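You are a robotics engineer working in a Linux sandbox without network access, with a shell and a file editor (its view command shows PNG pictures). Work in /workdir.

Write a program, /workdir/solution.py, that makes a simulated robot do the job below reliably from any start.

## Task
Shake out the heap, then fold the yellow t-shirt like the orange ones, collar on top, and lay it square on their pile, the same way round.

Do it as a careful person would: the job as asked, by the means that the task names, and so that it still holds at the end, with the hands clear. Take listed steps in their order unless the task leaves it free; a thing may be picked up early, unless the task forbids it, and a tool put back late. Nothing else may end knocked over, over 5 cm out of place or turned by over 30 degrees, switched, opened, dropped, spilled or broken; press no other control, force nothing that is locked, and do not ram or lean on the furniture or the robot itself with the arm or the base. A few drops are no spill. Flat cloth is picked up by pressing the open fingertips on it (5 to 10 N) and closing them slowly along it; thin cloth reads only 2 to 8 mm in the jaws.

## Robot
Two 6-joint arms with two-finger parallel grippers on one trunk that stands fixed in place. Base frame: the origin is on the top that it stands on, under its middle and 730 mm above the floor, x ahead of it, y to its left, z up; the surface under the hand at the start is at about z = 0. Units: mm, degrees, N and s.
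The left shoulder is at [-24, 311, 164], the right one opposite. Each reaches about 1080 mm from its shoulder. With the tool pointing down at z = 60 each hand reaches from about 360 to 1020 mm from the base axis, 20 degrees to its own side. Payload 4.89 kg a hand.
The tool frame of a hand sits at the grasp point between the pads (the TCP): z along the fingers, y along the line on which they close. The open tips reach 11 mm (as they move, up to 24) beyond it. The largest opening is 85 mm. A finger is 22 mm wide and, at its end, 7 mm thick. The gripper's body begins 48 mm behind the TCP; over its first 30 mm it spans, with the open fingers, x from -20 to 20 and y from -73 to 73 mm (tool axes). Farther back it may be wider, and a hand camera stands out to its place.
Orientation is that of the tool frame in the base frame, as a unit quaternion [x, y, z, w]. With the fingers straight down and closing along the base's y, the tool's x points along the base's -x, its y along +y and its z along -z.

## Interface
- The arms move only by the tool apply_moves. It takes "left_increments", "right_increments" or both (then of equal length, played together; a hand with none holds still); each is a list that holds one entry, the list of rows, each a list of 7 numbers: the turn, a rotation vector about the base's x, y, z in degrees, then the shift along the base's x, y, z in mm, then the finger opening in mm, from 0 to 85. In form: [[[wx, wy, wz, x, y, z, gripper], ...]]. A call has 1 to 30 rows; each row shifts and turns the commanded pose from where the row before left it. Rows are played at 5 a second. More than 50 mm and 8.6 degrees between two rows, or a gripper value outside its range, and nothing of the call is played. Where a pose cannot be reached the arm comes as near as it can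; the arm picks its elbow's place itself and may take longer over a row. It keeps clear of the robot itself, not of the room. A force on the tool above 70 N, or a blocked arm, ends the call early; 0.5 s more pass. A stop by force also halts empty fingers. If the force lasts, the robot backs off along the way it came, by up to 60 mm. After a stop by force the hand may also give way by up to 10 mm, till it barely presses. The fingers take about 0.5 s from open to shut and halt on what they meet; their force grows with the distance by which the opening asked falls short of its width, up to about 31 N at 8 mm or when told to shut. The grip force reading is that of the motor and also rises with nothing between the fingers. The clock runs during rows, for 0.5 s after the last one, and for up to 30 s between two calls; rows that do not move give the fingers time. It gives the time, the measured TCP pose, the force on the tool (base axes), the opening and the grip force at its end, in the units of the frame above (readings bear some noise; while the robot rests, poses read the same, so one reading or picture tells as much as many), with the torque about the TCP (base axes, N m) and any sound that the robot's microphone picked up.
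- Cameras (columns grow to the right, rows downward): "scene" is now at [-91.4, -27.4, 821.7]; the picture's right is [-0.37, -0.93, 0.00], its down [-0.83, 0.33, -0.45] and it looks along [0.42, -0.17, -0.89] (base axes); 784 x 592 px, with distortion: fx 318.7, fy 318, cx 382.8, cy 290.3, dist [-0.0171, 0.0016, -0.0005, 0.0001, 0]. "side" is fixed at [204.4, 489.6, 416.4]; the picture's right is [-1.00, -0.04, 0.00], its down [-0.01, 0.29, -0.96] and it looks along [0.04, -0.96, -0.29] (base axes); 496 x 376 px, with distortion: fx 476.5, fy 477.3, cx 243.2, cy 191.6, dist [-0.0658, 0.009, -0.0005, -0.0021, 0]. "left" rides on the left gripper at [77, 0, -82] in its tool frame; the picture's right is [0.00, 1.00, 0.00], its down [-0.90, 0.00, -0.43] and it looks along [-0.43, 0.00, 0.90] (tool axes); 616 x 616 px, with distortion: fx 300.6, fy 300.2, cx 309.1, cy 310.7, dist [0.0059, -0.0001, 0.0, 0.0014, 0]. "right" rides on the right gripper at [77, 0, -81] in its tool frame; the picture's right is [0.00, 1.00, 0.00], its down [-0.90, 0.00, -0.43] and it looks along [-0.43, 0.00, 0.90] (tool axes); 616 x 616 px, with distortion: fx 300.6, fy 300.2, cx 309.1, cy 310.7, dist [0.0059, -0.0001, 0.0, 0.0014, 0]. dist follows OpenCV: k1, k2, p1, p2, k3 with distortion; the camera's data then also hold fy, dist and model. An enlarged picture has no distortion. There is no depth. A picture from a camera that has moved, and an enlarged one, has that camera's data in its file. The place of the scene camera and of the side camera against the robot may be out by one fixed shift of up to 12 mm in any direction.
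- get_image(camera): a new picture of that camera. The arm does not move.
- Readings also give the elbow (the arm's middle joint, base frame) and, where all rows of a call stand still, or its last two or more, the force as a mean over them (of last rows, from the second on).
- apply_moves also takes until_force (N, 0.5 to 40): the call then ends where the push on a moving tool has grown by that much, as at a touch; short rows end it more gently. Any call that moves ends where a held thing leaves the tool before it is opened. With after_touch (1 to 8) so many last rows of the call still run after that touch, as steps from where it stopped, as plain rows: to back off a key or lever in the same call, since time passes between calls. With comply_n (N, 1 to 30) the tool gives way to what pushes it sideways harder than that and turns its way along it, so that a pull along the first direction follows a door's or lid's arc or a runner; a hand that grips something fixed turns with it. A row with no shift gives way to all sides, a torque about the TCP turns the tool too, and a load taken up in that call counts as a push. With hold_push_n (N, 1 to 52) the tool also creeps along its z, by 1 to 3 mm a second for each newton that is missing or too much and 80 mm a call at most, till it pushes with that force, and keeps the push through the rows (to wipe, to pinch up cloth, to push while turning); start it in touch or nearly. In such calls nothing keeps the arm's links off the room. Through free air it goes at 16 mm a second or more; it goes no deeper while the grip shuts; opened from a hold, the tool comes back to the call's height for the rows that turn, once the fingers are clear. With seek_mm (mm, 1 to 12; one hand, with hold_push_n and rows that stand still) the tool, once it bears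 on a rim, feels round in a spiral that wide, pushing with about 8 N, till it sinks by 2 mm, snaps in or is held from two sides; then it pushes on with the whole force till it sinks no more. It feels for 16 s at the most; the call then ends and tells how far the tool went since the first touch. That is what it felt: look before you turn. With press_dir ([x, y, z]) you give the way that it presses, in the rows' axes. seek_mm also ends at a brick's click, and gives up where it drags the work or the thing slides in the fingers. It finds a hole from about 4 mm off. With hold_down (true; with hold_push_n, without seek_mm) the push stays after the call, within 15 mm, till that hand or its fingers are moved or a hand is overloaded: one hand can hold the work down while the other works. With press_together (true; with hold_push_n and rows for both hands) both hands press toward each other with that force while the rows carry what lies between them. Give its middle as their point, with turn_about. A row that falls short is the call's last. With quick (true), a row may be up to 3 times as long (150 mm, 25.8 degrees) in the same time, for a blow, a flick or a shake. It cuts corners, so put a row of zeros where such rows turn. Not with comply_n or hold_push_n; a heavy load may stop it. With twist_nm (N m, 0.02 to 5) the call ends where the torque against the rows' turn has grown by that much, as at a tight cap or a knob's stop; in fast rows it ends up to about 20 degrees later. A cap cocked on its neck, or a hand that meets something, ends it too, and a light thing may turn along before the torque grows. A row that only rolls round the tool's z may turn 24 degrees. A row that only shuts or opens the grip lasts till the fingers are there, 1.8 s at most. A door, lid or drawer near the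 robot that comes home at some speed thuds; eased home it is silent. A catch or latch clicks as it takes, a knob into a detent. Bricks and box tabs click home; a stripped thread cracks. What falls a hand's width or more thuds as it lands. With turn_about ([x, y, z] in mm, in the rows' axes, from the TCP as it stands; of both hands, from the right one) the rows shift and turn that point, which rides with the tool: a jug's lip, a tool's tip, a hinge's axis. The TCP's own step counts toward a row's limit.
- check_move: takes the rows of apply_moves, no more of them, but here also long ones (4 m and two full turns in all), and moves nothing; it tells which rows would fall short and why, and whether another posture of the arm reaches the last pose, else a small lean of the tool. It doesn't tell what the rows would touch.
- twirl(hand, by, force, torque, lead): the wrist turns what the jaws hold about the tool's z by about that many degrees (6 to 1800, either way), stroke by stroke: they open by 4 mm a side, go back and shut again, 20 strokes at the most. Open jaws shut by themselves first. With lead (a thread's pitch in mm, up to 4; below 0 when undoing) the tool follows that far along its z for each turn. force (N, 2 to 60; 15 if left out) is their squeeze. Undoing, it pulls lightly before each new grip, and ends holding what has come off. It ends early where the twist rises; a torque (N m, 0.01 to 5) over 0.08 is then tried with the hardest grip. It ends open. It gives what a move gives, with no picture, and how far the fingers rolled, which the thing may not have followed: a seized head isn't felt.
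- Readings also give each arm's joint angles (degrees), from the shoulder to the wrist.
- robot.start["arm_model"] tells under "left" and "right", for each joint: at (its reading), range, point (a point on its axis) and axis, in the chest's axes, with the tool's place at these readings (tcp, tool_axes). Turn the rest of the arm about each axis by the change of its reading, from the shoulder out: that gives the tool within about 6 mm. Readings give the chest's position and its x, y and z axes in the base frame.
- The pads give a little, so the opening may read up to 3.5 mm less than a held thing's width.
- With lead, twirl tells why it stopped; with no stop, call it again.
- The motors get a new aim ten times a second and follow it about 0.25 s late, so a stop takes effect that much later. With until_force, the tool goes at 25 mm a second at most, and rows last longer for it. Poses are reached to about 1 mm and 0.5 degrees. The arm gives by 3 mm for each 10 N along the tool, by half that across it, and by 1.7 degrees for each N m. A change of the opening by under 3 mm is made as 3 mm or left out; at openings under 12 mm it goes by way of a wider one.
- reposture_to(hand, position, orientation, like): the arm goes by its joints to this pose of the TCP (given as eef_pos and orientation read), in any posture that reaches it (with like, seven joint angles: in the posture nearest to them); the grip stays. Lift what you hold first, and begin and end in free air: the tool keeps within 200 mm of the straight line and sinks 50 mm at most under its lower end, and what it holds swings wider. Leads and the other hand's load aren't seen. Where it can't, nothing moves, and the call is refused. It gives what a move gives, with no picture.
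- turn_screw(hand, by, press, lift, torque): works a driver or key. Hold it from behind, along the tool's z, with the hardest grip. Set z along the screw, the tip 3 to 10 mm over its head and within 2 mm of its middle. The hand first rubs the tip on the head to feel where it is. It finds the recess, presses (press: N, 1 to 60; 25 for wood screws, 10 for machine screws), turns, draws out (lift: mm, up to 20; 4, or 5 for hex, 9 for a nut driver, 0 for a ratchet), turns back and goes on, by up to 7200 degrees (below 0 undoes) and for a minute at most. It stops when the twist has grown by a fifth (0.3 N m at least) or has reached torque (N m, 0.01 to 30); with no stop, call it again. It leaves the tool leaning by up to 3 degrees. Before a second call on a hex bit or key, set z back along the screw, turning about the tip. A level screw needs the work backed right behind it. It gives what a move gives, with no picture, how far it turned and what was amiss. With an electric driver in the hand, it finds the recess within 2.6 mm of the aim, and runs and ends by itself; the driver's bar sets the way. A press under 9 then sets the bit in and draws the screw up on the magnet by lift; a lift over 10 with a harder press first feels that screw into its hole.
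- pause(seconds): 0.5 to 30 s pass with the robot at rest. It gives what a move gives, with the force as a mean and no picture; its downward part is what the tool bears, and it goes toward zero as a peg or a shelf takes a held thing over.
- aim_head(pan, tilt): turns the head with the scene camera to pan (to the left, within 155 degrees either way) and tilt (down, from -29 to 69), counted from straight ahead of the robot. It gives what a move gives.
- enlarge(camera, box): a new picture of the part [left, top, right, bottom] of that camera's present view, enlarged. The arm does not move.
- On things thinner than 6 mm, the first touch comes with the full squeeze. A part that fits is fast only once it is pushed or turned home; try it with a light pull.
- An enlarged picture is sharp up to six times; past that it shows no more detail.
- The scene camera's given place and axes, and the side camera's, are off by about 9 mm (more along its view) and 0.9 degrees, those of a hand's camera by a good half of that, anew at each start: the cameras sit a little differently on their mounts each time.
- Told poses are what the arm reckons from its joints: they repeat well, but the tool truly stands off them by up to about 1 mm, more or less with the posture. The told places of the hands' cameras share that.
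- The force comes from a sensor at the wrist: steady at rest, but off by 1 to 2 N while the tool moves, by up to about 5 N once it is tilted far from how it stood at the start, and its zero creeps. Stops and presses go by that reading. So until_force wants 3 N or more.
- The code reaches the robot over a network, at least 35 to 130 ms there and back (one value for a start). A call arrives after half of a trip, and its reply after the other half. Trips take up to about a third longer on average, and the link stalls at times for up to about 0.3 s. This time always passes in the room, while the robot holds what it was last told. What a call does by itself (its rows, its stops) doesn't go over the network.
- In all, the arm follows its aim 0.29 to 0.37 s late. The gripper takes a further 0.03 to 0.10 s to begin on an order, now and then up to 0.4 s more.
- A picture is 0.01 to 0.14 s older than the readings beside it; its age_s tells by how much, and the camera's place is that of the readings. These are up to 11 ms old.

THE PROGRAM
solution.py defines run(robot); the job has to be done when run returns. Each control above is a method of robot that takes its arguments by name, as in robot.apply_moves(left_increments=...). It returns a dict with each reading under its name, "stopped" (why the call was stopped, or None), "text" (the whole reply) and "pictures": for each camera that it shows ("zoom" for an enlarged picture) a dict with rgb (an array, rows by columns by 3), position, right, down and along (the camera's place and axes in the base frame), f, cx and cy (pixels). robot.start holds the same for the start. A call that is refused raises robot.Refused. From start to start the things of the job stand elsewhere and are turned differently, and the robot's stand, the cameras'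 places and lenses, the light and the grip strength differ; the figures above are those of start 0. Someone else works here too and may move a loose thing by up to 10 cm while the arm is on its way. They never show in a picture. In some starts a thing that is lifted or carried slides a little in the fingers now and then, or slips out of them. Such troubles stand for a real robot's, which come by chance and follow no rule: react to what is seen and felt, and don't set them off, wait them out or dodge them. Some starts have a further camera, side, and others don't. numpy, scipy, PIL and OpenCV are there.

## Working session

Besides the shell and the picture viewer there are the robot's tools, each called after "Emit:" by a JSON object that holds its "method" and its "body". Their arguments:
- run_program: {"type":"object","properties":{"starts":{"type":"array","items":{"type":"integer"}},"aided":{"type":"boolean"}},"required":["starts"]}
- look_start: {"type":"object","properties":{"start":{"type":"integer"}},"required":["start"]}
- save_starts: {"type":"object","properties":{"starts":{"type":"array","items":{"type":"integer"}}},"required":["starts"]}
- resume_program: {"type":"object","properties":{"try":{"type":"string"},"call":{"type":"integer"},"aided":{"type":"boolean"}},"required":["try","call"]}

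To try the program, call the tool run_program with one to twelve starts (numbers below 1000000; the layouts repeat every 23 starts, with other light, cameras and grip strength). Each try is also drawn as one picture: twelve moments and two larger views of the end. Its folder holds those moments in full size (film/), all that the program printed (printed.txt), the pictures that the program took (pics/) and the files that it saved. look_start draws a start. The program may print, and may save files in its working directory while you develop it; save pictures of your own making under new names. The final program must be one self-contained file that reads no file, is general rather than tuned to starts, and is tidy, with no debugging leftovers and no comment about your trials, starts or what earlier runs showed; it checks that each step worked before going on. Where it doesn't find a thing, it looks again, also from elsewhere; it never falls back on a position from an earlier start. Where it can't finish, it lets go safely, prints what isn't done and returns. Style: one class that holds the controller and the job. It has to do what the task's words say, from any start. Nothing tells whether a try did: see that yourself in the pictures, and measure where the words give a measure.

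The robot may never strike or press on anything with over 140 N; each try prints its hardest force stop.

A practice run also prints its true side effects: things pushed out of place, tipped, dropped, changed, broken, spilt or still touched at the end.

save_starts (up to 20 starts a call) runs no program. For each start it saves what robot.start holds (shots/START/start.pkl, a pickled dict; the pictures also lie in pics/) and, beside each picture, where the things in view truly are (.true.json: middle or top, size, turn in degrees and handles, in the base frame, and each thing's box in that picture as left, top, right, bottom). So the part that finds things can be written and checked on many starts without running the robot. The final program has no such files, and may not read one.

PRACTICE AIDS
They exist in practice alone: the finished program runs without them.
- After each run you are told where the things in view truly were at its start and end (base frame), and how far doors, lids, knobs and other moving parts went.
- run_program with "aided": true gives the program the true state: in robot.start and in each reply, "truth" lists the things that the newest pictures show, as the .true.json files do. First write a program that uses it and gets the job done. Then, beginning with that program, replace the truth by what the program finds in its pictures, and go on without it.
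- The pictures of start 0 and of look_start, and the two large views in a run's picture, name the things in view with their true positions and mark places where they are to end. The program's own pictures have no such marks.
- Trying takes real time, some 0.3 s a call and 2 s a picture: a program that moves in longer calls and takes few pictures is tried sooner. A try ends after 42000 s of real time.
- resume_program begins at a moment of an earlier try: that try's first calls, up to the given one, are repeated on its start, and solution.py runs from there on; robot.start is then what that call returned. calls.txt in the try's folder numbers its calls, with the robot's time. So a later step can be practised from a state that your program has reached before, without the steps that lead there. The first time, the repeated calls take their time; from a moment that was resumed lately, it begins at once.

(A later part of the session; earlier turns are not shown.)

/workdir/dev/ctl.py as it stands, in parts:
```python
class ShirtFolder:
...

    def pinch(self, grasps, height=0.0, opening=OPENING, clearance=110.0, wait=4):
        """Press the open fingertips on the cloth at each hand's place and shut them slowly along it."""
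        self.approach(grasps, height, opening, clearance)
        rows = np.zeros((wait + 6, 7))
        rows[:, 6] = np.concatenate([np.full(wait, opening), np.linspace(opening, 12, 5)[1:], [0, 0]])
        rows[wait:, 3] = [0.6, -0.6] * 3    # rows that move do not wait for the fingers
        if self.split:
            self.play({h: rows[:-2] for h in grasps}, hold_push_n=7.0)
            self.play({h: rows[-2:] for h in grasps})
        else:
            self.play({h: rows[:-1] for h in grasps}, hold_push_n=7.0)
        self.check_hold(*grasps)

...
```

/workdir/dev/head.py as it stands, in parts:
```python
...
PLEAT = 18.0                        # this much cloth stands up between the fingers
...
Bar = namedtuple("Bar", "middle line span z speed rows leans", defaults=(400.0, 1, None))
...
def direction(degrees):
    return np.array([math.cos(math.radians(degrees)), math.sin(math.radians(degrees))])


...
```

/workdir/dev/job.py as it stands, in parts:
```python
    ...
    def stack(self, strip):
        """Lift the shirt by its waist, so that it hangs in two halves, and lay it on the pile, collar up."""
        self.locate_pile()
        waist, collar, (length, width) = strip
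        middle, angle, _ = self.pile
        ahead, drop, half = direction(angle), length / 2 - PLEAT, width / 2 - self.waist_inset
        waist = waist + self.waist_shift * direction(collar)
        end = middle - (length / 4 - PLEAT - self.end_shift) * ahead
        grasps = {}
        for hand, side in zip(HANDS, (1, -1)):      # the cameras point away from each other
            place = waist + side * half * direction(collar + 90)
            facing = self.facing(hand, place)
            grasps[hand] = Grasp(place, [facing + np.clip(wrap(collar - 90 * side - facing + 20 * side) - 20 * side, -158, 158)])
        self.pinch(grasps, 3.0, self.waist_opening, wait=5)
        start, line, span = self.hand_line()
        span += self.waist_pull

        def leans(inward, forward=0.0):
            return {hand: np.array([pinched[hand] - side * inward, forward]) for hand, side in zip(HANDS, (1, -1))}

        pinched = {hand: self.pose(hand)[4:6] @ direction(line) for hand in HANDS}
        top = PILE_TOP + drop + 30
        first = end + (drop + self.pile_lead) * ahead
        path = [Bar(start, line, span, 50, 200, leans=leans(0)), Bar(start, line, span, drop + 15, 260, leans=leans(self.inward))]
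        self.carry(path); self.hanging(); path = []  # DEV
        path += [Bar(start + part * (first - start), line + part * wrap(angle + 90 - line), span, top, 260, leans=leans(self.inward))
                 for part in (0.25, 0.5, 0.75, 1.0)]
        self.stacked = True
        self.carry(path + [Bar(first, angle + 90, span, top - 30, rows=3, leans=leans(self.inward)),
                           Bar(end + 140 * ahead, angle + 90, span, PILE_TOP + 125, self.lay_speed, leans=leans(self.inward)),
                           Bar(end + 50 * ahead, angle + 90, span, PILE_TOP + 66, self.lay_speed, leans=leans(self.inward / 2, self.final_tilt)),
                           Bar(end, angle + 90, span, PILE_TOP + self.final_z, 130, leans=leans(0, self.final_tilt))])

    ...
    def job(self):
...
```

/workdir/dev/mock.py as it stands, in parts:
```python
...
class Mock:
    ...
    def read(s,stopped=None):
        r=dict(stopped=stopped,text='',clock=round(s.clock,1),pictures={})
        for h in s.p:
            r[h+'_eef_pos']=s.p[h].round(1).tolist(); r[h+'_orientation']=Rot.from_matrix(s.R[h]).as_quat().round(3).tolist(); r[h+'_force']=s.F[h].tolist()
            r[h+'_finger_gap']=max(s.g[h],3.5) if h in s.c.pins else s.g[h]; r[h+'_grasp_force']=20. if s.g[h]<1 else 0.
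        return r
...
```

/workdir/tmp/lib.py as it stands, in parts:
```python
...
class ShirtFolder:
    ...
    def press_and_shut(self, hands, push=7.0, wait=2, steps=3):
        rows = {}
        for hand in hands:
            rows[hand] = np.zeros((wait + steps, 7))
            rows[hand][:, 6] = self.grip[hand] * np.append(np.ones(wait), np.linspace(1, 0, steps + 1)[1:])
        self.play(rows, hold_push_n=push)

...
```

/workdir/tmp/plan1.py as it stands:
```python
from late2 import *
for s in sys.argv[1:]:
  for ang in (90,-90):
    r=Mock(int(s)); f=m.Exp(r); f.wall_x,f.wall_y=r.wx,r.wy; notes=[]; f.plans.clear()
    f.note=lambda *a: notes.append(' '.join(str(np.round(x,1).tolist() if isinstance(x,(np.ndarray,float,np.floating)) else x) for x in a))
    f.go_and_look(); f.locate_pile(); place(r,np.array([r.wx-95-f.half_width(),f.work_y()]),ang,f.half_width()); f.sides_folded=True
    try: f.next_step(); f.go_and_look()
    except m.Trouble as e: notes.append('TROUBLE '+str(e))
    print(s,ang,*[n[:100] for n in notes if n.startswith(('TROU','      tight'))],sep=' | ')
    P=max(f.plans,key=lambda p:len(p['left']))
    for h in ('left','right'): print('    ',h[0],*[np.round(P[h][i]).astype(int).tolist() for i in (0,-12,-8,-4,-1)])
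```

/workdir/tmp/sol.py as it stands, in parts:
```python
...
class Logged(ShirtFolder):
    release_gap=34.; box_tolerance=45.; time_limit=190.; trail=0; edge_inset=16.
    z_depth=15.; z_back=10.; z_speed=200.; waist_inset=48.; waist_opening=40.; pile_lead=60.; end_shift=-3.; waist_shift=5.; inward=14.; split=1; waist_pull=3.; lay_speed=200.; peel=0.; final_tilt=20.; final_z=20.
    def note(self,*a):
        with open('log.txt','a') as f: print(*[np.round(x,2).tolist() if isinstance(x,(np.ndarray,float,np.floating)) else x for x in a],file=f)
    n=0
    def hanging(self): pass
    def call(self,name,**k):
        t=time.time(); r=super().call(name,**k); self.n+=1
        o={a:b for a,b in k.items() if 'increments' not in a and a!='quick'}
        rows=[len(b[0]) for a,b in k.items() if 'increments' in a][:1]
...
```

View /workdir/tmp/m1.png

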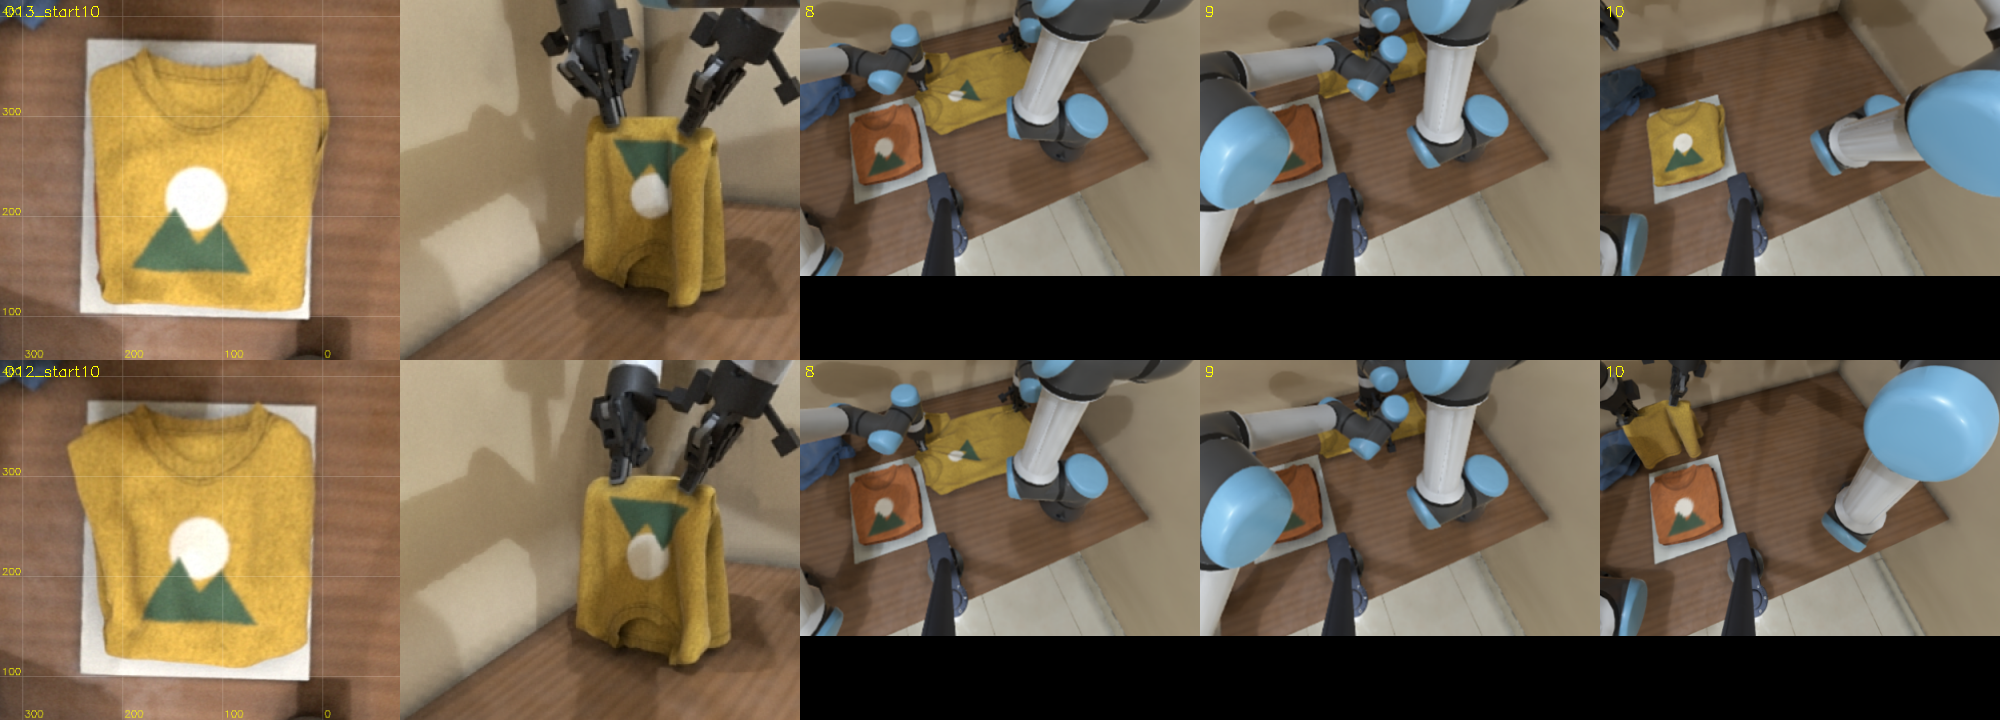

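```bash
cd /workdir; python3 - <<'E'
s=open('dev/head.py').read()
open('dev/head.py','w').write(s)
s=open('dev/ctl.py').read()
s=s.replace("clearance=110.0, wait=4):","clearance=110.0, wait=4, push=7.0):").replace("hold_push_n=7.0","hold_push_n=push")
old=s[s.index("        rows = np.zeros((wait + 6, 7))"):s.index("        if self.split:")]
new='''        closing = np.linspace(opening, 12, round(opening / 8))[1:]
        rows = np.zeros((wait + len(closing) + 2, 7))
        rows[:, 6] = np.concatenate([np.full(wait, opening), closing, [0, 0]])
        rows[wait:, 3] = 0.6 * (-1) ** np.arange(len(closing) + 2)    # rows that move do not wait for the fingers
'''
s=s.replace(old,new)
open('dev/ctl.py','w').write(s)
s=open('dev/job.py').read()
s=s.replace("        ahead, drop, half = direction(angle), length / 2 - PLEAT,","        pleat = self.waist_opening / 2 - 2\n        ahead, drop, half = direction(angle), length / 2 - pleat,")
s=s.replace("(length / 4 - PLEAT - self.end_shift)","(length / 4 - pleat - self.end_shift)")
s=s.replace("self.waist_opening, wait=5)","self.waist_opening, wait=5, push=self.waist_push)")
s=s.replace("Bar(first, angle + 90, span, top - 30, rows=3,","Bar(first, angle + 90, span, top - 18, rows=6,")
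open('dev/job.py','w').write(s)
s=open('dev/log.py').read()
s=s.replace("waist_opening=40.; pile_lead=60.;","waist_opening=60.; waist_push=9.; pile_lead=55.;").replace("inward=14.","inward=9.").replace("waist_inset=48.","waist_inset=44.")
open('dev/log.py','w').write(s)
E
python3 dev/build.py solution.py head ctl survey match job log e7; python3 dev/build.py tmp/sol.py head ctl survey match job log ids e4; cd tmp; OMP_NUM_THREADS=1 python3 plan1.py 10 2>&1 | grep -v -i -E "warn|U=\("
```

```text
10 | 90
     l [389, -255, 223, 0, 28, 0] [413, 186, 270, -90, 0, -29] [321, 186, 196, -90, 0, -29] [200, 186, 113, -90, 11, -7] [150, 186, 67, -90, 10, 0]
     r [506, -255, 223, 162, -8, 0] [413, 70, 270, 72, 0, 18] [321, 70, 196, 72, 0, 18] [200, 70, 113, 72, 18, 14] [150, 70, 67, 72, 12, 10]
10 | -90
     l [506, -261, 223, -180, -1, 0] [413, 186, 270, -90, 0, -9] [321, 186, 196, -90, 0, -9] [200, 186, 113, -90, 11, -4] [150, 186, 67, -90, 10, 0]
     r [389, -261, 223, 0, 18, 0] [413, 70, 270, 90, 0, 19] [321, 70, 196, 90, 0, 19] [200, 70, 113, 90, 18, 14] [150, 70, 67, 90, 12, 10]
```

Emit:
{"method": "resume_program", "body": {"try": "010_start10", "call": 65}}

```text
start 10: the program ran to its end; ended at 172 s after 15 calls; force stops 0; side effects: none; picture: runs/014_start10/film.png
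truly, at the start (base frame, mm): yellow t-shirt middle [283.0, -137.0, 35.0], its own corners (two of the hem, then the upper outer ends) [[288.0, -56.0, 2.0], [306.0, -132.0, 1.0], [185.0, -153.0, 1.0], [356.0, -76.0, 3.0]], the middle of its top edge [230.0, -228.0, 2.0], 17% lying open; folded orange t-shirt middle [244.0, 128.0, 37.0], turned -90.0 degrees; folded orange t-shirt middle [242.0, 119.0, 16.0], turned -93.0 degrees; laundry board middle [243.0, 121.0, 3.0], turned -91.0 degrees; blue shorts middle [502.0, 333.0, 33.0], its own corners (two of the hem, then the upper outer ends) [[554.0, 324.0, 1.0], [549.0, 441.0, 1.0], [441.0, 456.0, 3.0], [414.0, 306.0, 3.0]], the middle of its top edge [485.0, 411.0, 1.0], 18% lying open
truly, at the end (base frame, mm): yellow t-shirt middle [230.0, 122.0, 59.0], its own corners (two of the hem, then the upper outer ends) [[353.0, 157.0, 55.0], [337.0, -8.0, 19.0], [287.0, 135.0, 65.0], [278.0, 102.0, 52.0]], the middle of its top edge [350.0, 125.0, 54.0], 29% lying open; folded orange t-shirt middle [244.0, 128.0, 37.0], turned -90.0 degrees; folded orange t-shirt middle [242.0, 119.0, 16.0], turned -93.0 degrees
```

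```bash
cd /workdir; ls; ls dev tmp | head -100
```

```text
__pycache__
dev
pics
runs
shots
solution.py
start0
tmp
dev:
build.py
ctl.py
e1.py
e2.py
e3.py
e4.py
e5.py
e6.py
e7.py
head.py
ids.py
job.py
job_010.py
job_old.py
layouts.json
lib0.py
log.py
m.sh
match.py
mock.py
runmock.py
survey.py

tmp:
chk.npz
chk.py
chk2.py
chk3.py
chk4.py
common.py
fin.py
geo.py
holds.py
late.py
late2.py
lib.py
looks.py
m1.png
m2.png
mock0
mock13
mock2
mock22
mock5
mock7
mock9
mont.py
mv.py
o1.py
pile1.py
pile2.py
plan1.py
plans_late.json
side.py
sol.py
stages.py
t1.py
t2.py
```

```bash
cd /workdir; cat dev/head.py dev/ctl.py
```

```text
"""Shake out the yellow t-shirt, fold it like the orange ones and lay it on their pile."""
import itertools
import math
from collections import namedtuple

import cv2
import numpy as np
from scipy import ndimage
from scipy.spatial.transform import Rotation

HANDS = ("left", "right")
DOWN = np.diag([-1.0, 1.0, -1.0])   # tool axes with the fingers down, closing along y
ROW_TIME = 0.2
OPENING = 40.0                      # of the fingers for a pinch, mm
TIP = 24.0                          # shut fingertips beyond the TCP, mm

# Arm dimensions, mm.
UPPER_ARM, FOREARM, WRIST_SIDE, WRIST_AHEAD, WRIST_TO_TCP = 425.0, 392.0, 134.0, 100.0, 242.0

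# Top view of the table: base-frame place of its first pixel, mm per pixel, size.
MAP_X, MAP_Y, MAP_STEP, MAP_SHAPE = 760.0, 620.0, 2.0, (480, 720)

# The flat shirt, mm: across from its middle line and along from the hem. Half of the outline and its corners.
PATTERN = np.array([(0, 0), (168, 0), (175, 286), (216, 266), (279, 352), (220, 400), (156, 436),
                    (74, 468), (60, 481), (0, 471)], float)
CORNERS = {"hem": (PATTERN[1], (0.7, -0.7)), "sleeve": (PATTERN[4], (1.0, 0.1))}

LENGTH = PATTERN[:, 1].max()
INSET = 18.0                        # a pinch lies this far inside a corner
HEM, REACH = PATTERN[1, 0], PATTERN[:, 0].max()    # from the middle line to a hem corner and to a sleeve's tip
PLEAT = 18.0                        # this much cloth stands up between the fingers

TIME_LIMIT = 600.0
PILE_TOP = 47.0

# Where to pinch, the yaws that the hand may have there (the best first) and its turn to come.
Grasp = namedtuple("Grasp", "place yaws turn", defaults=(0.0,))
# Both hands level: the middle and the heading of the line from the right one to the left one, its length and height;
# then the speed and least number of rows on the way there, and each hand's wished lean along and across the line.
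Bar = namedtuple("Bar", "middle line span z speed rows leans", defaults=(400.0, 1, None))


class Trouble(Exception):
    """A step did not work out; the job goes on from a fresh look."""


class NoWay(Trouble):
    """The planner found no free way; nothing has moved."""


def unit(v):
    v = np.asarray(v, float)
    return v / np.maximum(np.linalg.norm(v, axis=-1, keepdims=True), 1e-9)


def heading(v):
    return math.degrees(math.atan2(v[1], v[0]))


def direction(degrees):
    return np.array([math.cos(math.radians(degrees)), math.sin(math.radians(degrees))])


def wrap(degrees):
    return (degrees + 180.0) % 360.0 - 180.0


def left_of(v):
    return np.array([-v[1], v[0]])


def closing_along(*headings):
    """The yaws at which the fingers close along these headings."""
    return [wrap(line + quarter) for line in headings for quarter in (90, -90)]


def stop(xy=None, z=None, yaw=None, lean=None, grip=None, speed=400.0, rows=1, wish=None):
    """A waypoint of the fingertips. What is left out stays; the planner picks a missing lean, near the wish."""
    return dict(xy=xy, z=z, yaw=yaw, lean=lean, grip=grip, speed=speed, rows=rows, wish=wish)


class ShirtFolder:
    def __init__(self, robot):
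        self.robot = robot
        self.state = dict(robot.start)
        chest = np.array(self.state["chest position"], float)
        self.shoulder = {h: chest + self.state["arm_model"][h]["point"][0] for h in HANDS}
        self.grip = {h: 85.0 if self.gap(h) > 80 else self.gap(h) for h in HANDS}
        self.camera_mount = {h: np.array([77.0, 0.0, -82.0]) for h in HANDS}
        self.wall_x, self.wall_y = np.inf, -np.inf
        self.obstacles = {}             # name -> (middle, radius, height)
        self.pile = None                # middle, heading of the collar end, length and width
        self.lowest_tip = None          # where the tip that last hung lowest was laid down
        self.sides_folded = self.stacked = False
        self.spreads = self.setbacks = 0
        self.chance = np.random.default_rng(0)
        steps = np.arange(-80.0, 81.0, 10.0)
        leans = np.stack(np.meshgrid(steps, steps), -1).reshape(-1, 2)
        self.leans = leans[np.linalg.norm(leans, axis=1) <= 81]
        rows, cols = np.indices(MAP_SHAPE)
        self.map_xy = self.to_table(np.stack([cols, rows], -1))

    # ---------------------------------------------------------------- readings

    def call(self, name, **arguments):
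        reply = getattr(self.robot, name)(**arguments)
        self.state.update(reply)
        return reply

    def gap(self, hand):
        return float(self.state[hand + "_finger_gap"])

    def force(self, hand):
        return np.array(self.state[hand + "_force"], float)

    def pose(self, hand):
        """Fingertip place, yaw and lean of a hand as one vector."""
        axes = Rotation.from_quat(self.state[hand + "_orientation"]).as_matrix()
        along = axes[:, 2]
        lean = unit(along[:2]) * math.degrees(math.acos(np.clip(-along[2], -1, 1)))
        flat = self.axes(np.array([0, 0, 0, 0, *lean])).T @ axes
        yaw = -math.degrees(math.atan2(flat[1, 0], flat[0, 0]))
        tcp = np.array(self.state[hand + "_eef_pos"])
        facing = self.facing(hand, tcp - WRIST_TO_TCP * along)
        return np.array([*(tcp + TIP * along), facing + wrap(yaw - facing), *lean])

    # ---------------------------------------------------------------- arm model

    @staticmethod
    def axes(poses):
        """Tool axes for poses (x, y, z, yaw, lean to x, lean to y)."""
        flat = np.radians(np.reshape(poses, (-1, 6)))
        zero = np.zeros(len(flat))
        lean = Rotation.from_rotvec(np.stack([flat[:, 5], -flat[:, 4], zero], 1))
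        yaw = Rotation.from_rotvec(np.stack([zero, zero, flat[:, 3]], 1))
        return ((lean * yaw).as_matrix() @ DOWN).reshape(np.shape(poses)[:-1] + (3, 3))

    def facing(self, hand, wrist):
        """The yaw at which the last joint is in the middle of its range, with the wrist over a place."""
        out = wrist[:2] - self.shoulder[hand][:2]
        offset = math.degrees(math.asin(min(WRIST_SIDE / np.linalg.norm(out), 1)))
        return heading(out) + (offset if hand == "left" else -offset)

    def arm(self, hand, poses):
        """Balls that cover the arm at these poses, their radii, and how far the joints are from their ends."""
        mirror = np.array([1.0, -1.0 if hand == "left" else 1.0, 1.0])
        axes = self.axes(poses) * mirror[:, None]
        x, y, z = axes[..., 0], axes[..., 1], axes[..., 2]
        base, tip = self.shoulder[hand] * mirror, poses[..., :3] * mirror
        wrist = tip - (WRIST_TO_TCP + TIP) * z
        out = wrist - base
        radius = np.hypot(out[..., 0], out[..., 1])
        pan = np.arctan2(out[..., 1], out[..., 0]) - np.arcsin(WRIST_SIDE / np.maximum(radius, WRIST_SIDE + 1))
        zero = np.zeros_like(pan)
        ahead = np.stack([np.cos(pan), np.sin(pan), zero], -1)
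        side = np.stack([-np.sin(pan), np.cos(pan), zero], -1)
        link = unit(np.cross(z, side))
        knee = wrist - WRIST_AHEAD * link
        far, high = ((knee - base) * ahead).sum(-1), knee[..., 2] - base[2]
        span = np.hypot(far, high)
        cosine = (UPPER_ARM ** 2 + span ** 2 - FOREARM ** 2) / (2 * UPPER_ARM * np.maximum(span, 1))
        rise = np.arctan2(high, far) + np.arccos(np.clip(cosine, -1, 1))
        elbow = base + UPPER_ARM * (np.cos(rise)[..., None] * ahead + np.sin(rise)[..., None] * [0, 0, 1])
        cuff = knee - 127 * side
        roll = np.degrees(np.arctan2((np.cross(link, -x) * z).sum(-1), -(link * x).sum(-1)))
        camera = self.camera_mount[hand]
        balls = [(tip - 45 * z, 28), (tip - 90 * z + 38 * y, 26), (tip - 90 * z - 38 * y, 26),
                 (tip + camera[0] * x + (camera[2] - TIP) * z, 24), (tip - 145 * z, 48),
                 (wrist + 55 * z, 44), (wrist - 20 * z, 50), (knee - 15 * link, 48), (knee - 64 * side, 44),
                 (cuff - 15 * side, 48), (0.75 * cuff + 0.25 * elbow, 42), (0.5 * cuff + 0.5 * elbow, 44),
                 (0.25 * cuff + 0.75 * elbow, 44), (elbow + 10 * side, 64), (elbow + 150 * side, 102),
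                 (0.33 * base + 0.67 * elbow + 138 * side, 58), (0.67 * base + 0.33 * elbow + 138 * side, 58),
                 (base + 150 * side, 98), (base + 0 * side, 96), (base + 0 * side - [0, 0, 130], 82)]
        room = np.stack([UPPER_ARM + FOREARM - span, span - 135, radius - WRIST_SIDE - 10,
                         6 * (168 - np.abs(roll)), 300 * (0.9 - np.abs((z * side).sum(-1)))], -1)
        centres = np.stack([b[0] for b in balls], -2) * mirror
        return centres.astype(np.float32), np.array([b[1] for b in balls], np.float32), room

    @staticmethod
    def ball_gaps(a, a_radii, b, b_radii):
        square = (a * a).sum(-1)[..., :, None] + (b * b).sum(-1)[..., None, :] - 2 * a @ np.swapaxes(b, -1, -2)
        gaps = np.sqrt(np.maximum(square, 0)) - a_radii[:, None] - b_radii
        return gaps.reshape(gaps.shape[:-2] + (-1,))

    def crowding(self, hand, poses, other=None):
        """Cost of poses by their nearness to walls, things, the robot and the joints' ends; and the least gap."""
        balls, radii, room = self.arm(hand, poses)
        moving, size = balls[..., :17, :], radii[:17]
        gaps = [room, self.wall_x - moving[..., 0] - size, moving[..., 1] - self.wall_y - size,
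                moving[..., 1:, 2] - size[1:] + 10,
                np.concatenate([self.ball_gaps(balls[..., :7, :], radii[:7], balls[..., 10:17, :], radii[10:17]) - 20,
                                self.ball_gaps(balls[..., :10, :], radii[:10], balls[..., 17:, :], radii[17:])], -1)]
        mast = [8.0, 0.0] + np.clip(moving[..., 2:3] - 100, 0, 800) * [-0.16, 0.0]
        gaps.append(np.linalg.norm(moving[..., :2] - mast, axis=-1) - size - 22)
        for middle, radius, height in self.obstacles.values():
            beside = np.linalg.norm(moving[..., :2] - middle, axis=-1) - radius
            gaps.append(np.maximum(beside, moving[..., 2] - height) - size + 15)
        if other is not None:
            other_balls, other_radii, _ = self.arm(HANDS[hand == "left"], other)
            gaps.append(self.ball_gaps(balls[..., :15, :], radii[:15], other_balls[..., :18, :], other_radii[:18]) - 3)
        self.parts = gaps  # DEV
        gaps = np.concatenate(gaps, -1)
        return (np.maximum(35 - gaps, 0) ** 2 + 10 * np.maximum(5 - gaps, 0) ** 2).sum(-1), gaps.min(-1)

    # ---------------------------------------------------------------- moving

    def timetable(self, routes):
        """Rows (pose, opening, wished lean, its weight) of the hands through their waypoints; free leans are NaN."""
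        now = {h: np.array([*self.pose(h), self.grip[h], *self.pose(h)[4:6], 0.02]) for h in routes}
        table = {h: [now[h].copy()] for h in routes}
        for index in range(max(map(len, routes.values()))):
            goals, count = {}, 1
            for hand, route in routes.items():
                point = route[index] if index < len(route) else stop(lean=None if np.isnan(now[hand][4]) else now[hand][4:6])
                goal = now[hand].copy()
                goal[4:6], goal[7:] = np.nan, (0, 0, 0.02 if point["wish"] is None else 0.4)
                for key, part in (("xy", slice(0, 2)), ("z", 2), ("yaw", 3), ("lean", slice(4, 6)), ("grip", 6),
                                  ("lean", slice(7, 9)), ("wish", slice(7, 9))):
                    if point[key] is not None:
                        goal[part] = point[key]
                change = goal - now[hand]
                count = max(count, point["rows"], math.ceil(abs(change[3]) / 20 - 0.1),
                            math.ceil(np.linalg.norm(change[:3]) / (point["speed"] * ROW_TIME) - 0.1))
                goals[hand] = goal
            for hand, goal in goals.items():
                rows = now[hand] + np.outer(np.arange(1, count + 1) / count, goal - now[hand])
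                if not np.abs(goal[4:6] - now[hand][4:6]).max() < 3:
                    rows[:, 4:6] = np.nan
                rows[-1] = goal
                table[hand].extend(rows)
                now[hand] = goal
        return {h: np.array(rows) for h, rows in table.items()}

    def choose_leans(self, hand, rows, other):
        """Fill the free leans of a hand's rows with the smoothest ones that keep the arm clear."""
        free = np.isnan(rows[:, 4])
        if not free.any():
            return rows
        options = np.repeat(rows[:, None, :6], len(self.leans), 1)
        options[free, :, 4:6] = self.leans + (rows[free, None, 7:9] + 5) % 10 - 5
        cost = np.zeros(options.shape[:2])
        cost[free] = self.crowding(hand, options[free], None if other is None else other[free, None, :6])[0]
        cost += rows[:, 9:] * ((options[..., 4:6] - rows[:, None, 7:9]) ** 2).sum(-1)
        total, came_from = cost[0], []
        for i in range(1, len(rows)):
            a, b = options[i, :, 4:6], options[i - 1, :, 4:6]
            steps = total + 0.6 * ((a * a).sum(1)[:, None] + (b * b).sum(1) - 2 * a @ b.T)
            came_from.append(steps.argmin(1))
            total = cost[i] + steps.min(1)
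        picks = [int(total.argmin())]
        for back in reversed(came_from):
            picks.append(int(back[picks[-1]]))
        leans = options[np.arange(len(rows)), picks[::-1], 4:6]
        rows = rows.copy()
        rows[free, 4:6] = ndimage.convolve1d(leans, [0.25, 0.5, 0.25], axis=0, mode="nearest")[free]
        return rows

    def plan(self, routes):
        """Rows (pose and opening) for the hands that move, clear of the room and of each other."""
        table = self.timetable(routes)
        count = len(next(iter(table.values())))
        plan = {h: None if h in table else np.tile(self.pose(h), (count, 1)) for h in HANDS}
        for hand in list(table) + list(table)[:len(table) - 1]:
            plan[hand] = self.choose_leans(hand, table[hand], plan[HANDS[hand == "left"]])
        turns = np.max([np.linalg.norm(np.diff(plan[h][:, 3:6], axis=0), axis=1) for h in table], 0)
        times = np.concatenate([[0]] + [i + np.arange(1, n + 1) / n
                                        for i, n in enumerate(np.maximum(np.ceil(turns / 23), 1))])
        plan = {h: np.stack([np.interp(times, np.arange(count), c) for c in plan[h].T[:7]], 1) for h in HANDS}
        for hand in table:
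            gaps = self.crowding(hand, plan[hand][:, :6], plan[HANDS[hand == "left"]][:, :6])[1]
            self.check_gaps(hand, gaps, plan[hand])
        return {h: plan[h] for h in table}

    def check_gaps(self, hand, gaps, rows):
        if gaps.min() < min(gaps[0], 0) - 6:
            raise NoWay(f"no free way for the {hand} arm")

    def move(self, **routes):
        """Take the hands through their waypoints together."""
        plan, increments = self.plan(routes), {}
        for hand, rows in plan.items():
            axes = self.axes(rows[:, :6])
            tcp = rows[:, :3] - TIP * axes[:, :, 2]
            pressing = self.force(hand)[2]
            if pressing > 3:            # the commanded pose lies under the measured one
                tcp[0, 2] -= 0.3 * min(pressing, 20)
            turns = Rotation.from_matrix(axes[1:] @ np.swapaxes(axes[:-1], 1, 2)).as_rotvec(degrees=True)
            increments[hand] = np.column_stack([turns, np.diff(tcp, axis=0), np.clip(rows[1:, 6], 0, 85)])
        for first in range(0, len(increments[hand]), 30):
            stopped = self.play({h: rows[first:first + 30] for h, rows in increments.items()}, quick=True)
            miss = max(np.linalg.norm(self.pose(h)[:3] - rows[:first + 31][-1, :3]) for h, rows in plan.items())
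            if stopped or miss > 14:
                raise Trouble(f"a move ended early: {stopped or 'out of reach'}")

    def travel(self, routes):
        """Take empty hands through their waypoints: together, else one after the other."""
        for hands in (list(routes), list(routes)[:1], list(routes)[1:]):
            try:
                if hands:
                    self.move(**{h: routes[h] for h in hands})
                    break
            except NoWay:
                continue
        else:
            raise NoWay("no free way for the arms")
        if len(hands) < len(routes):
            self.move(**{h: route for h, route in routes.items() if h not in hands})

    def play(self, increments, **options):
        """Play rows as they are; tell why they were stopped, if they were."""
        rows = {h + "_increments": [np.round(part, 3).tolist()] for h, part in increments.items()}
        try:
            reply = self.call("apply_moves", **rows, **options)
        except self.robot.Refused as refusal:
            raise Trouble(f"a move was refused: {refusal}")
        self.grip.update({h: float(part[-1][6]) for h, part in increments.items()})
        return reply["stopped"]

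    # ---------------------------------------------------------------- seeing

    @staticmethod
    def to_table(pixels):
        pixels = np.asarray(pixels, float)
        return np.stack([MAP_X - MAP_STEP * pixels[..., 1], MAP_Y - MAP_STEP * pixels[..., 0]], -1)

    @staticmethod
    def to_map(points):
        points = np.asarray(points, float)
        return np.stack([MAP_Y - points[..., 1], MAP_X - points[..., 0]], -1) / MAP_STEP

    @staticmethod
    def project(picture, points):
        rays = np.asarray(points, np.float32) - picture["position"].astype(np.float32)
        rays = rays @ np.stack([picture["right"], picture["down"], picture["along"]], 1).astype(np.float32)
        depth = np.maximum(rays[..., 2], 1)
        x, y = np.clip(rays[..., 0] / depth, -2, 2), np.clip(rays[..., 1] / depth, -2, 2)
        k1, k2, p1, p2, _ = map(float, picture.get("dist", np.zeros(5)))
        r2 = x * x + y * y
        gain = 1 + k1 * r2 + k2 * r2 * r2
        u = x * gain + 2 * p1 * x * y + p2 * (r2 + 2 * x * x)
        v = y * gain + 2 * p2 * x * y + p1 * (r2 + 2 * y * y)
        return picture["f"] * u + picture["cx"], picture.get("fy", picture["f"]) * v + picture["cy"]

    def photograph(self, hand):
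        """A hand camera's picture, with the first row that the fingers may hide."""
        picture = dict(self.call("get_image", camera=hand)["pictures"][hand])
        return self.mark_fingers(hand, picture)

    def mark_fingers(self, hand, picture):
        pose = self.pose(hand)
        reach = TIP if self.gap(hand) < 70 else 14
        edge = pose[:3] + self.axes(pose) @ [12, 0, reach - TIP]
        picture["last_row"] = float(self.project(picture, edge)[1]) - 8
        return picture

    def top_view(self, picture, height=0.0):
        """Log colours of the plane at this height, seen from above, and where they are known."""
        u, v = self.project(picture, np.dstack([self.map_xy, np.full(MAP_SHAPE, height)]))
        rows, cols = picture["rgb"].shape[:2]
        known = (u > 1) & (u < cols - 2) & (v > 1) & (v < min(rows - 2, picture.get("last_row", rows)))
        rgb = cv2.GaussianBlur(picture["rgb"].astype(np.float32), (0, 0), 0.6)
        return np.log(cv2.remap(rgb, u, v, cv2.INTER_LINEAR) + 6), known

    def on_table(self, margin=0.0):
        return (self.map_xy[..., 0] < self.wall_x - margin) & (self.map_xy[..., 1] > self.wall_y + margin)

    def colours(self, picture, height=0.0):
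        """Masks of the colours in a top view, told apart against the colour of the table."""
        logs, known = self.top_view(picture, height)
        red, blue = logs[..., 0] - logs[..., 1], logs[..., 1] - logs[..., 2]
        hue, light = blue - 1.5 * red, logs[..., 1]
        known &= self.on_table(-4)
        wood = known & (hue < 0.1) & (red > 0.1) & (red < 0.42) & (self.map_xy[..., 0] > 100)
        if wood.sum() < 500:
            raise Trouble("the table is not in view")
        red, blue, hue, light = (c - np.median(c[wood][::7]) for c in (red, blue, hue, light))
        return dict(known=known, light=light,
                    yellow=known & (hue > 0.27) & (blue > 0.1) & (red > -0.32) & (light > -0.7),
                    green=known & (hue > 0.35) & (red <= -0.32) & (blue > -0.2) & (light > -0.7),
                    white=known & (light > 0.35) & (red < -0.15) & (blue <= 0.1),
                    orange=known & (red > 0.08) & (blue > 0.05) & (hue < 0.1) & (light + red > 0.3),
                    reddish=known & (red > 0.1) & (light > -0.9),
                    blue=known & (red < -0.36) & (blue < -0.42))

    @staticmethod
    def largest(mask):
        count, labels, stats, _ = cv2.connectedComponentsWithStats(mask.astype(np.uint8), connectivity=4)
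        return labels == 1 + np.argmax(stats[1:, cv2.CC_STAT_AREA]) if count > 1 else np.zeros_like(mask)

    @staticmethod
    def morph(mask, operation, size):
        disc = cv2.getStructuringElement(cv2.MORPH_ELLIPSE, (size, size))
        return cv2.morphologyEx(mask.astype(np.uint8), operation, disc) > 0

    @staticmethod
    def filled(mask):
        outlines, _ = cv2.findContours(mask.astype(np.uint8), cv2.RETR_EXTERNAL, cv2.CHAIN_APPROX_SIMPLE)
        return cv2.drawContours(np.zeros(mask.shape, np.uint8), outlines, -1, 1, -1) > 0

    @staticmethod
    def hull(mask):
        canvas = np.zeros(mask.shape, np.uint8)
        if mask.any():
            cv2.fillConvexPoly(canvas, cv2.convexHull(cv2.findNonZero(mask.astype(np.uint8))), 1)
        return canvas > 0

    def shirt_mask(self, colours):
        yellow = self.morph(colours["yellow"], cv2.MORPH_OPEN, 3)
        body = self.largest(self.morph(yellow | colours["green"], cv2.MORPH_CLOSE, 3))
        if (body & yellow).sum() * MAP_STEP ** 2 < 3000:
            raise Trouble("the yellow shirt is not in view")
        return self.filled(body)

    def outline(self, mask):
        outlines, _ = cv2.findContours(mask.astype(np.uint8), cv2.RETR_EXTERNAL, cv2.CHAIN_APPROX_NONE)
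        return self.to_table(max(outlines, key=len)[:, 0])

    # ---------------------------------------------------------------- pinching

    def pinch_poses(self, grasps, height, alone=False):
        """For each hand's grasp, the pose with most room; and the cost of these poses."""
        options = {}
        for hand, grasp in grasps.items():
            poses, costs = [], []
            for rank, yaw in enumerate(grasp.yaws):
                rolls = np.abs([yaw, yaw + grasp.turn]) * (len(grasp.yaws) > 1)
                for tilt in range(-50, 51, 10):
                    poses.append([*grasp.place, height, yaw, *(tilt * direction(yaw))])
                    costs.append(120 * (rank // 2) + 0.4 * tilt ** 2 + 0.005 * (rolls ** 2).sum()
                                 + 0.02 * (np.maximum(rolls - 110, 0) ** 3).sum())
            poses = np.array(poses)
            costs = costs + self.crowding(hand, poses)[0] + 0.5 * self.crowding(hand, poses + [0, 0, 60, 0, 0, 0])[0]
            best = np.argsort(costs)[:32]
            options[hand] = poses[best], costs[best]
        if alone:
            return {hand: poses[best[0]]}, costs[best[0]]
        for hand in HANDS:
            options.setdefault(hand, (self.pose(hand)[None], np.zeros(1)))
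        (left, left_costs), (right, right_costs) = options["left"], options["right"]
        pairs = self.crowding("left", np.repeat(left[:, None], len(right), 1), right[None])[0]
        pairs += left_costs[:, None] + right_costs - self.crowding("left", left)[0][:, None]
        i, j = np.unravel_index(pairs.argmin(), pairs.shape)
        return {h: pose for h, pose in (("left", left[i]), ("right", right[j])) if h in grasps}, pairs[i, j]

    def approach(self, grasps, height, opening, clearance):
        """Bring the open fingertips just over their places: both together, else one after the other."""
        routes = {}
        for hand, pose in self.pinch_poses(grasps, height)[0].items():
            lean = pose[4:6]
            tilts = np.abs(np.sin(np.radians([lean @ direction(pose[3]), lean @ direction(pose[3] + 90)])))
            level = height + 2 + tilts @ [11, opening / 2 + 7]
            routes[hand] = [stop(pose[:2], height + clearance, pose[3], grip=opening, speed=650, wish=lean),
                            stop(z=level + 14, lean=lean, speed=550), stop(z=level, lean=lean)]
        self.travel(routes)

    def pinch(self, grasps, height=0.0, opening=OPENING, clearance=110.0, wait=4, push=7.0):
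        """Press the open fingertips on the cloth at each hand's place and shut them slowly along it."""
        self.approach(grasps, height, opening, clearance)
        closing = np.linspace(opening, 12, round(opening / 8))[1:]
        rows = np.zeros((wait + len(closing) + 2, 7))
        rows[:, 6] = np.concatenate([np.full(wait, opening), closing, [0, 0]])
        rows[wait:, 3] = 0.6 * (-1) ** np.arange(len(closing) + 2)    # rows that move do not wait for the fingers
        if self.split:
            self.play({h: rows[:-2] for h in grasps}, hold_push_n=push)
            self.play({h: rows[-2:] for h in grasps})
        else:
            self.play({h: rows[:-1] for h in grasps}, hold_push_n=push)
        self.check_hold(*grasps)

    def holds(self, hand):
        return self.grip[hand] == 0 and 1.0 < self.gap(hand) < 30

    def check_hold(self, *hands):
        for hand in hands:
            if not self.holds(hand):
                raise Trouble(f"the {hand} hand holds no cloth")
```

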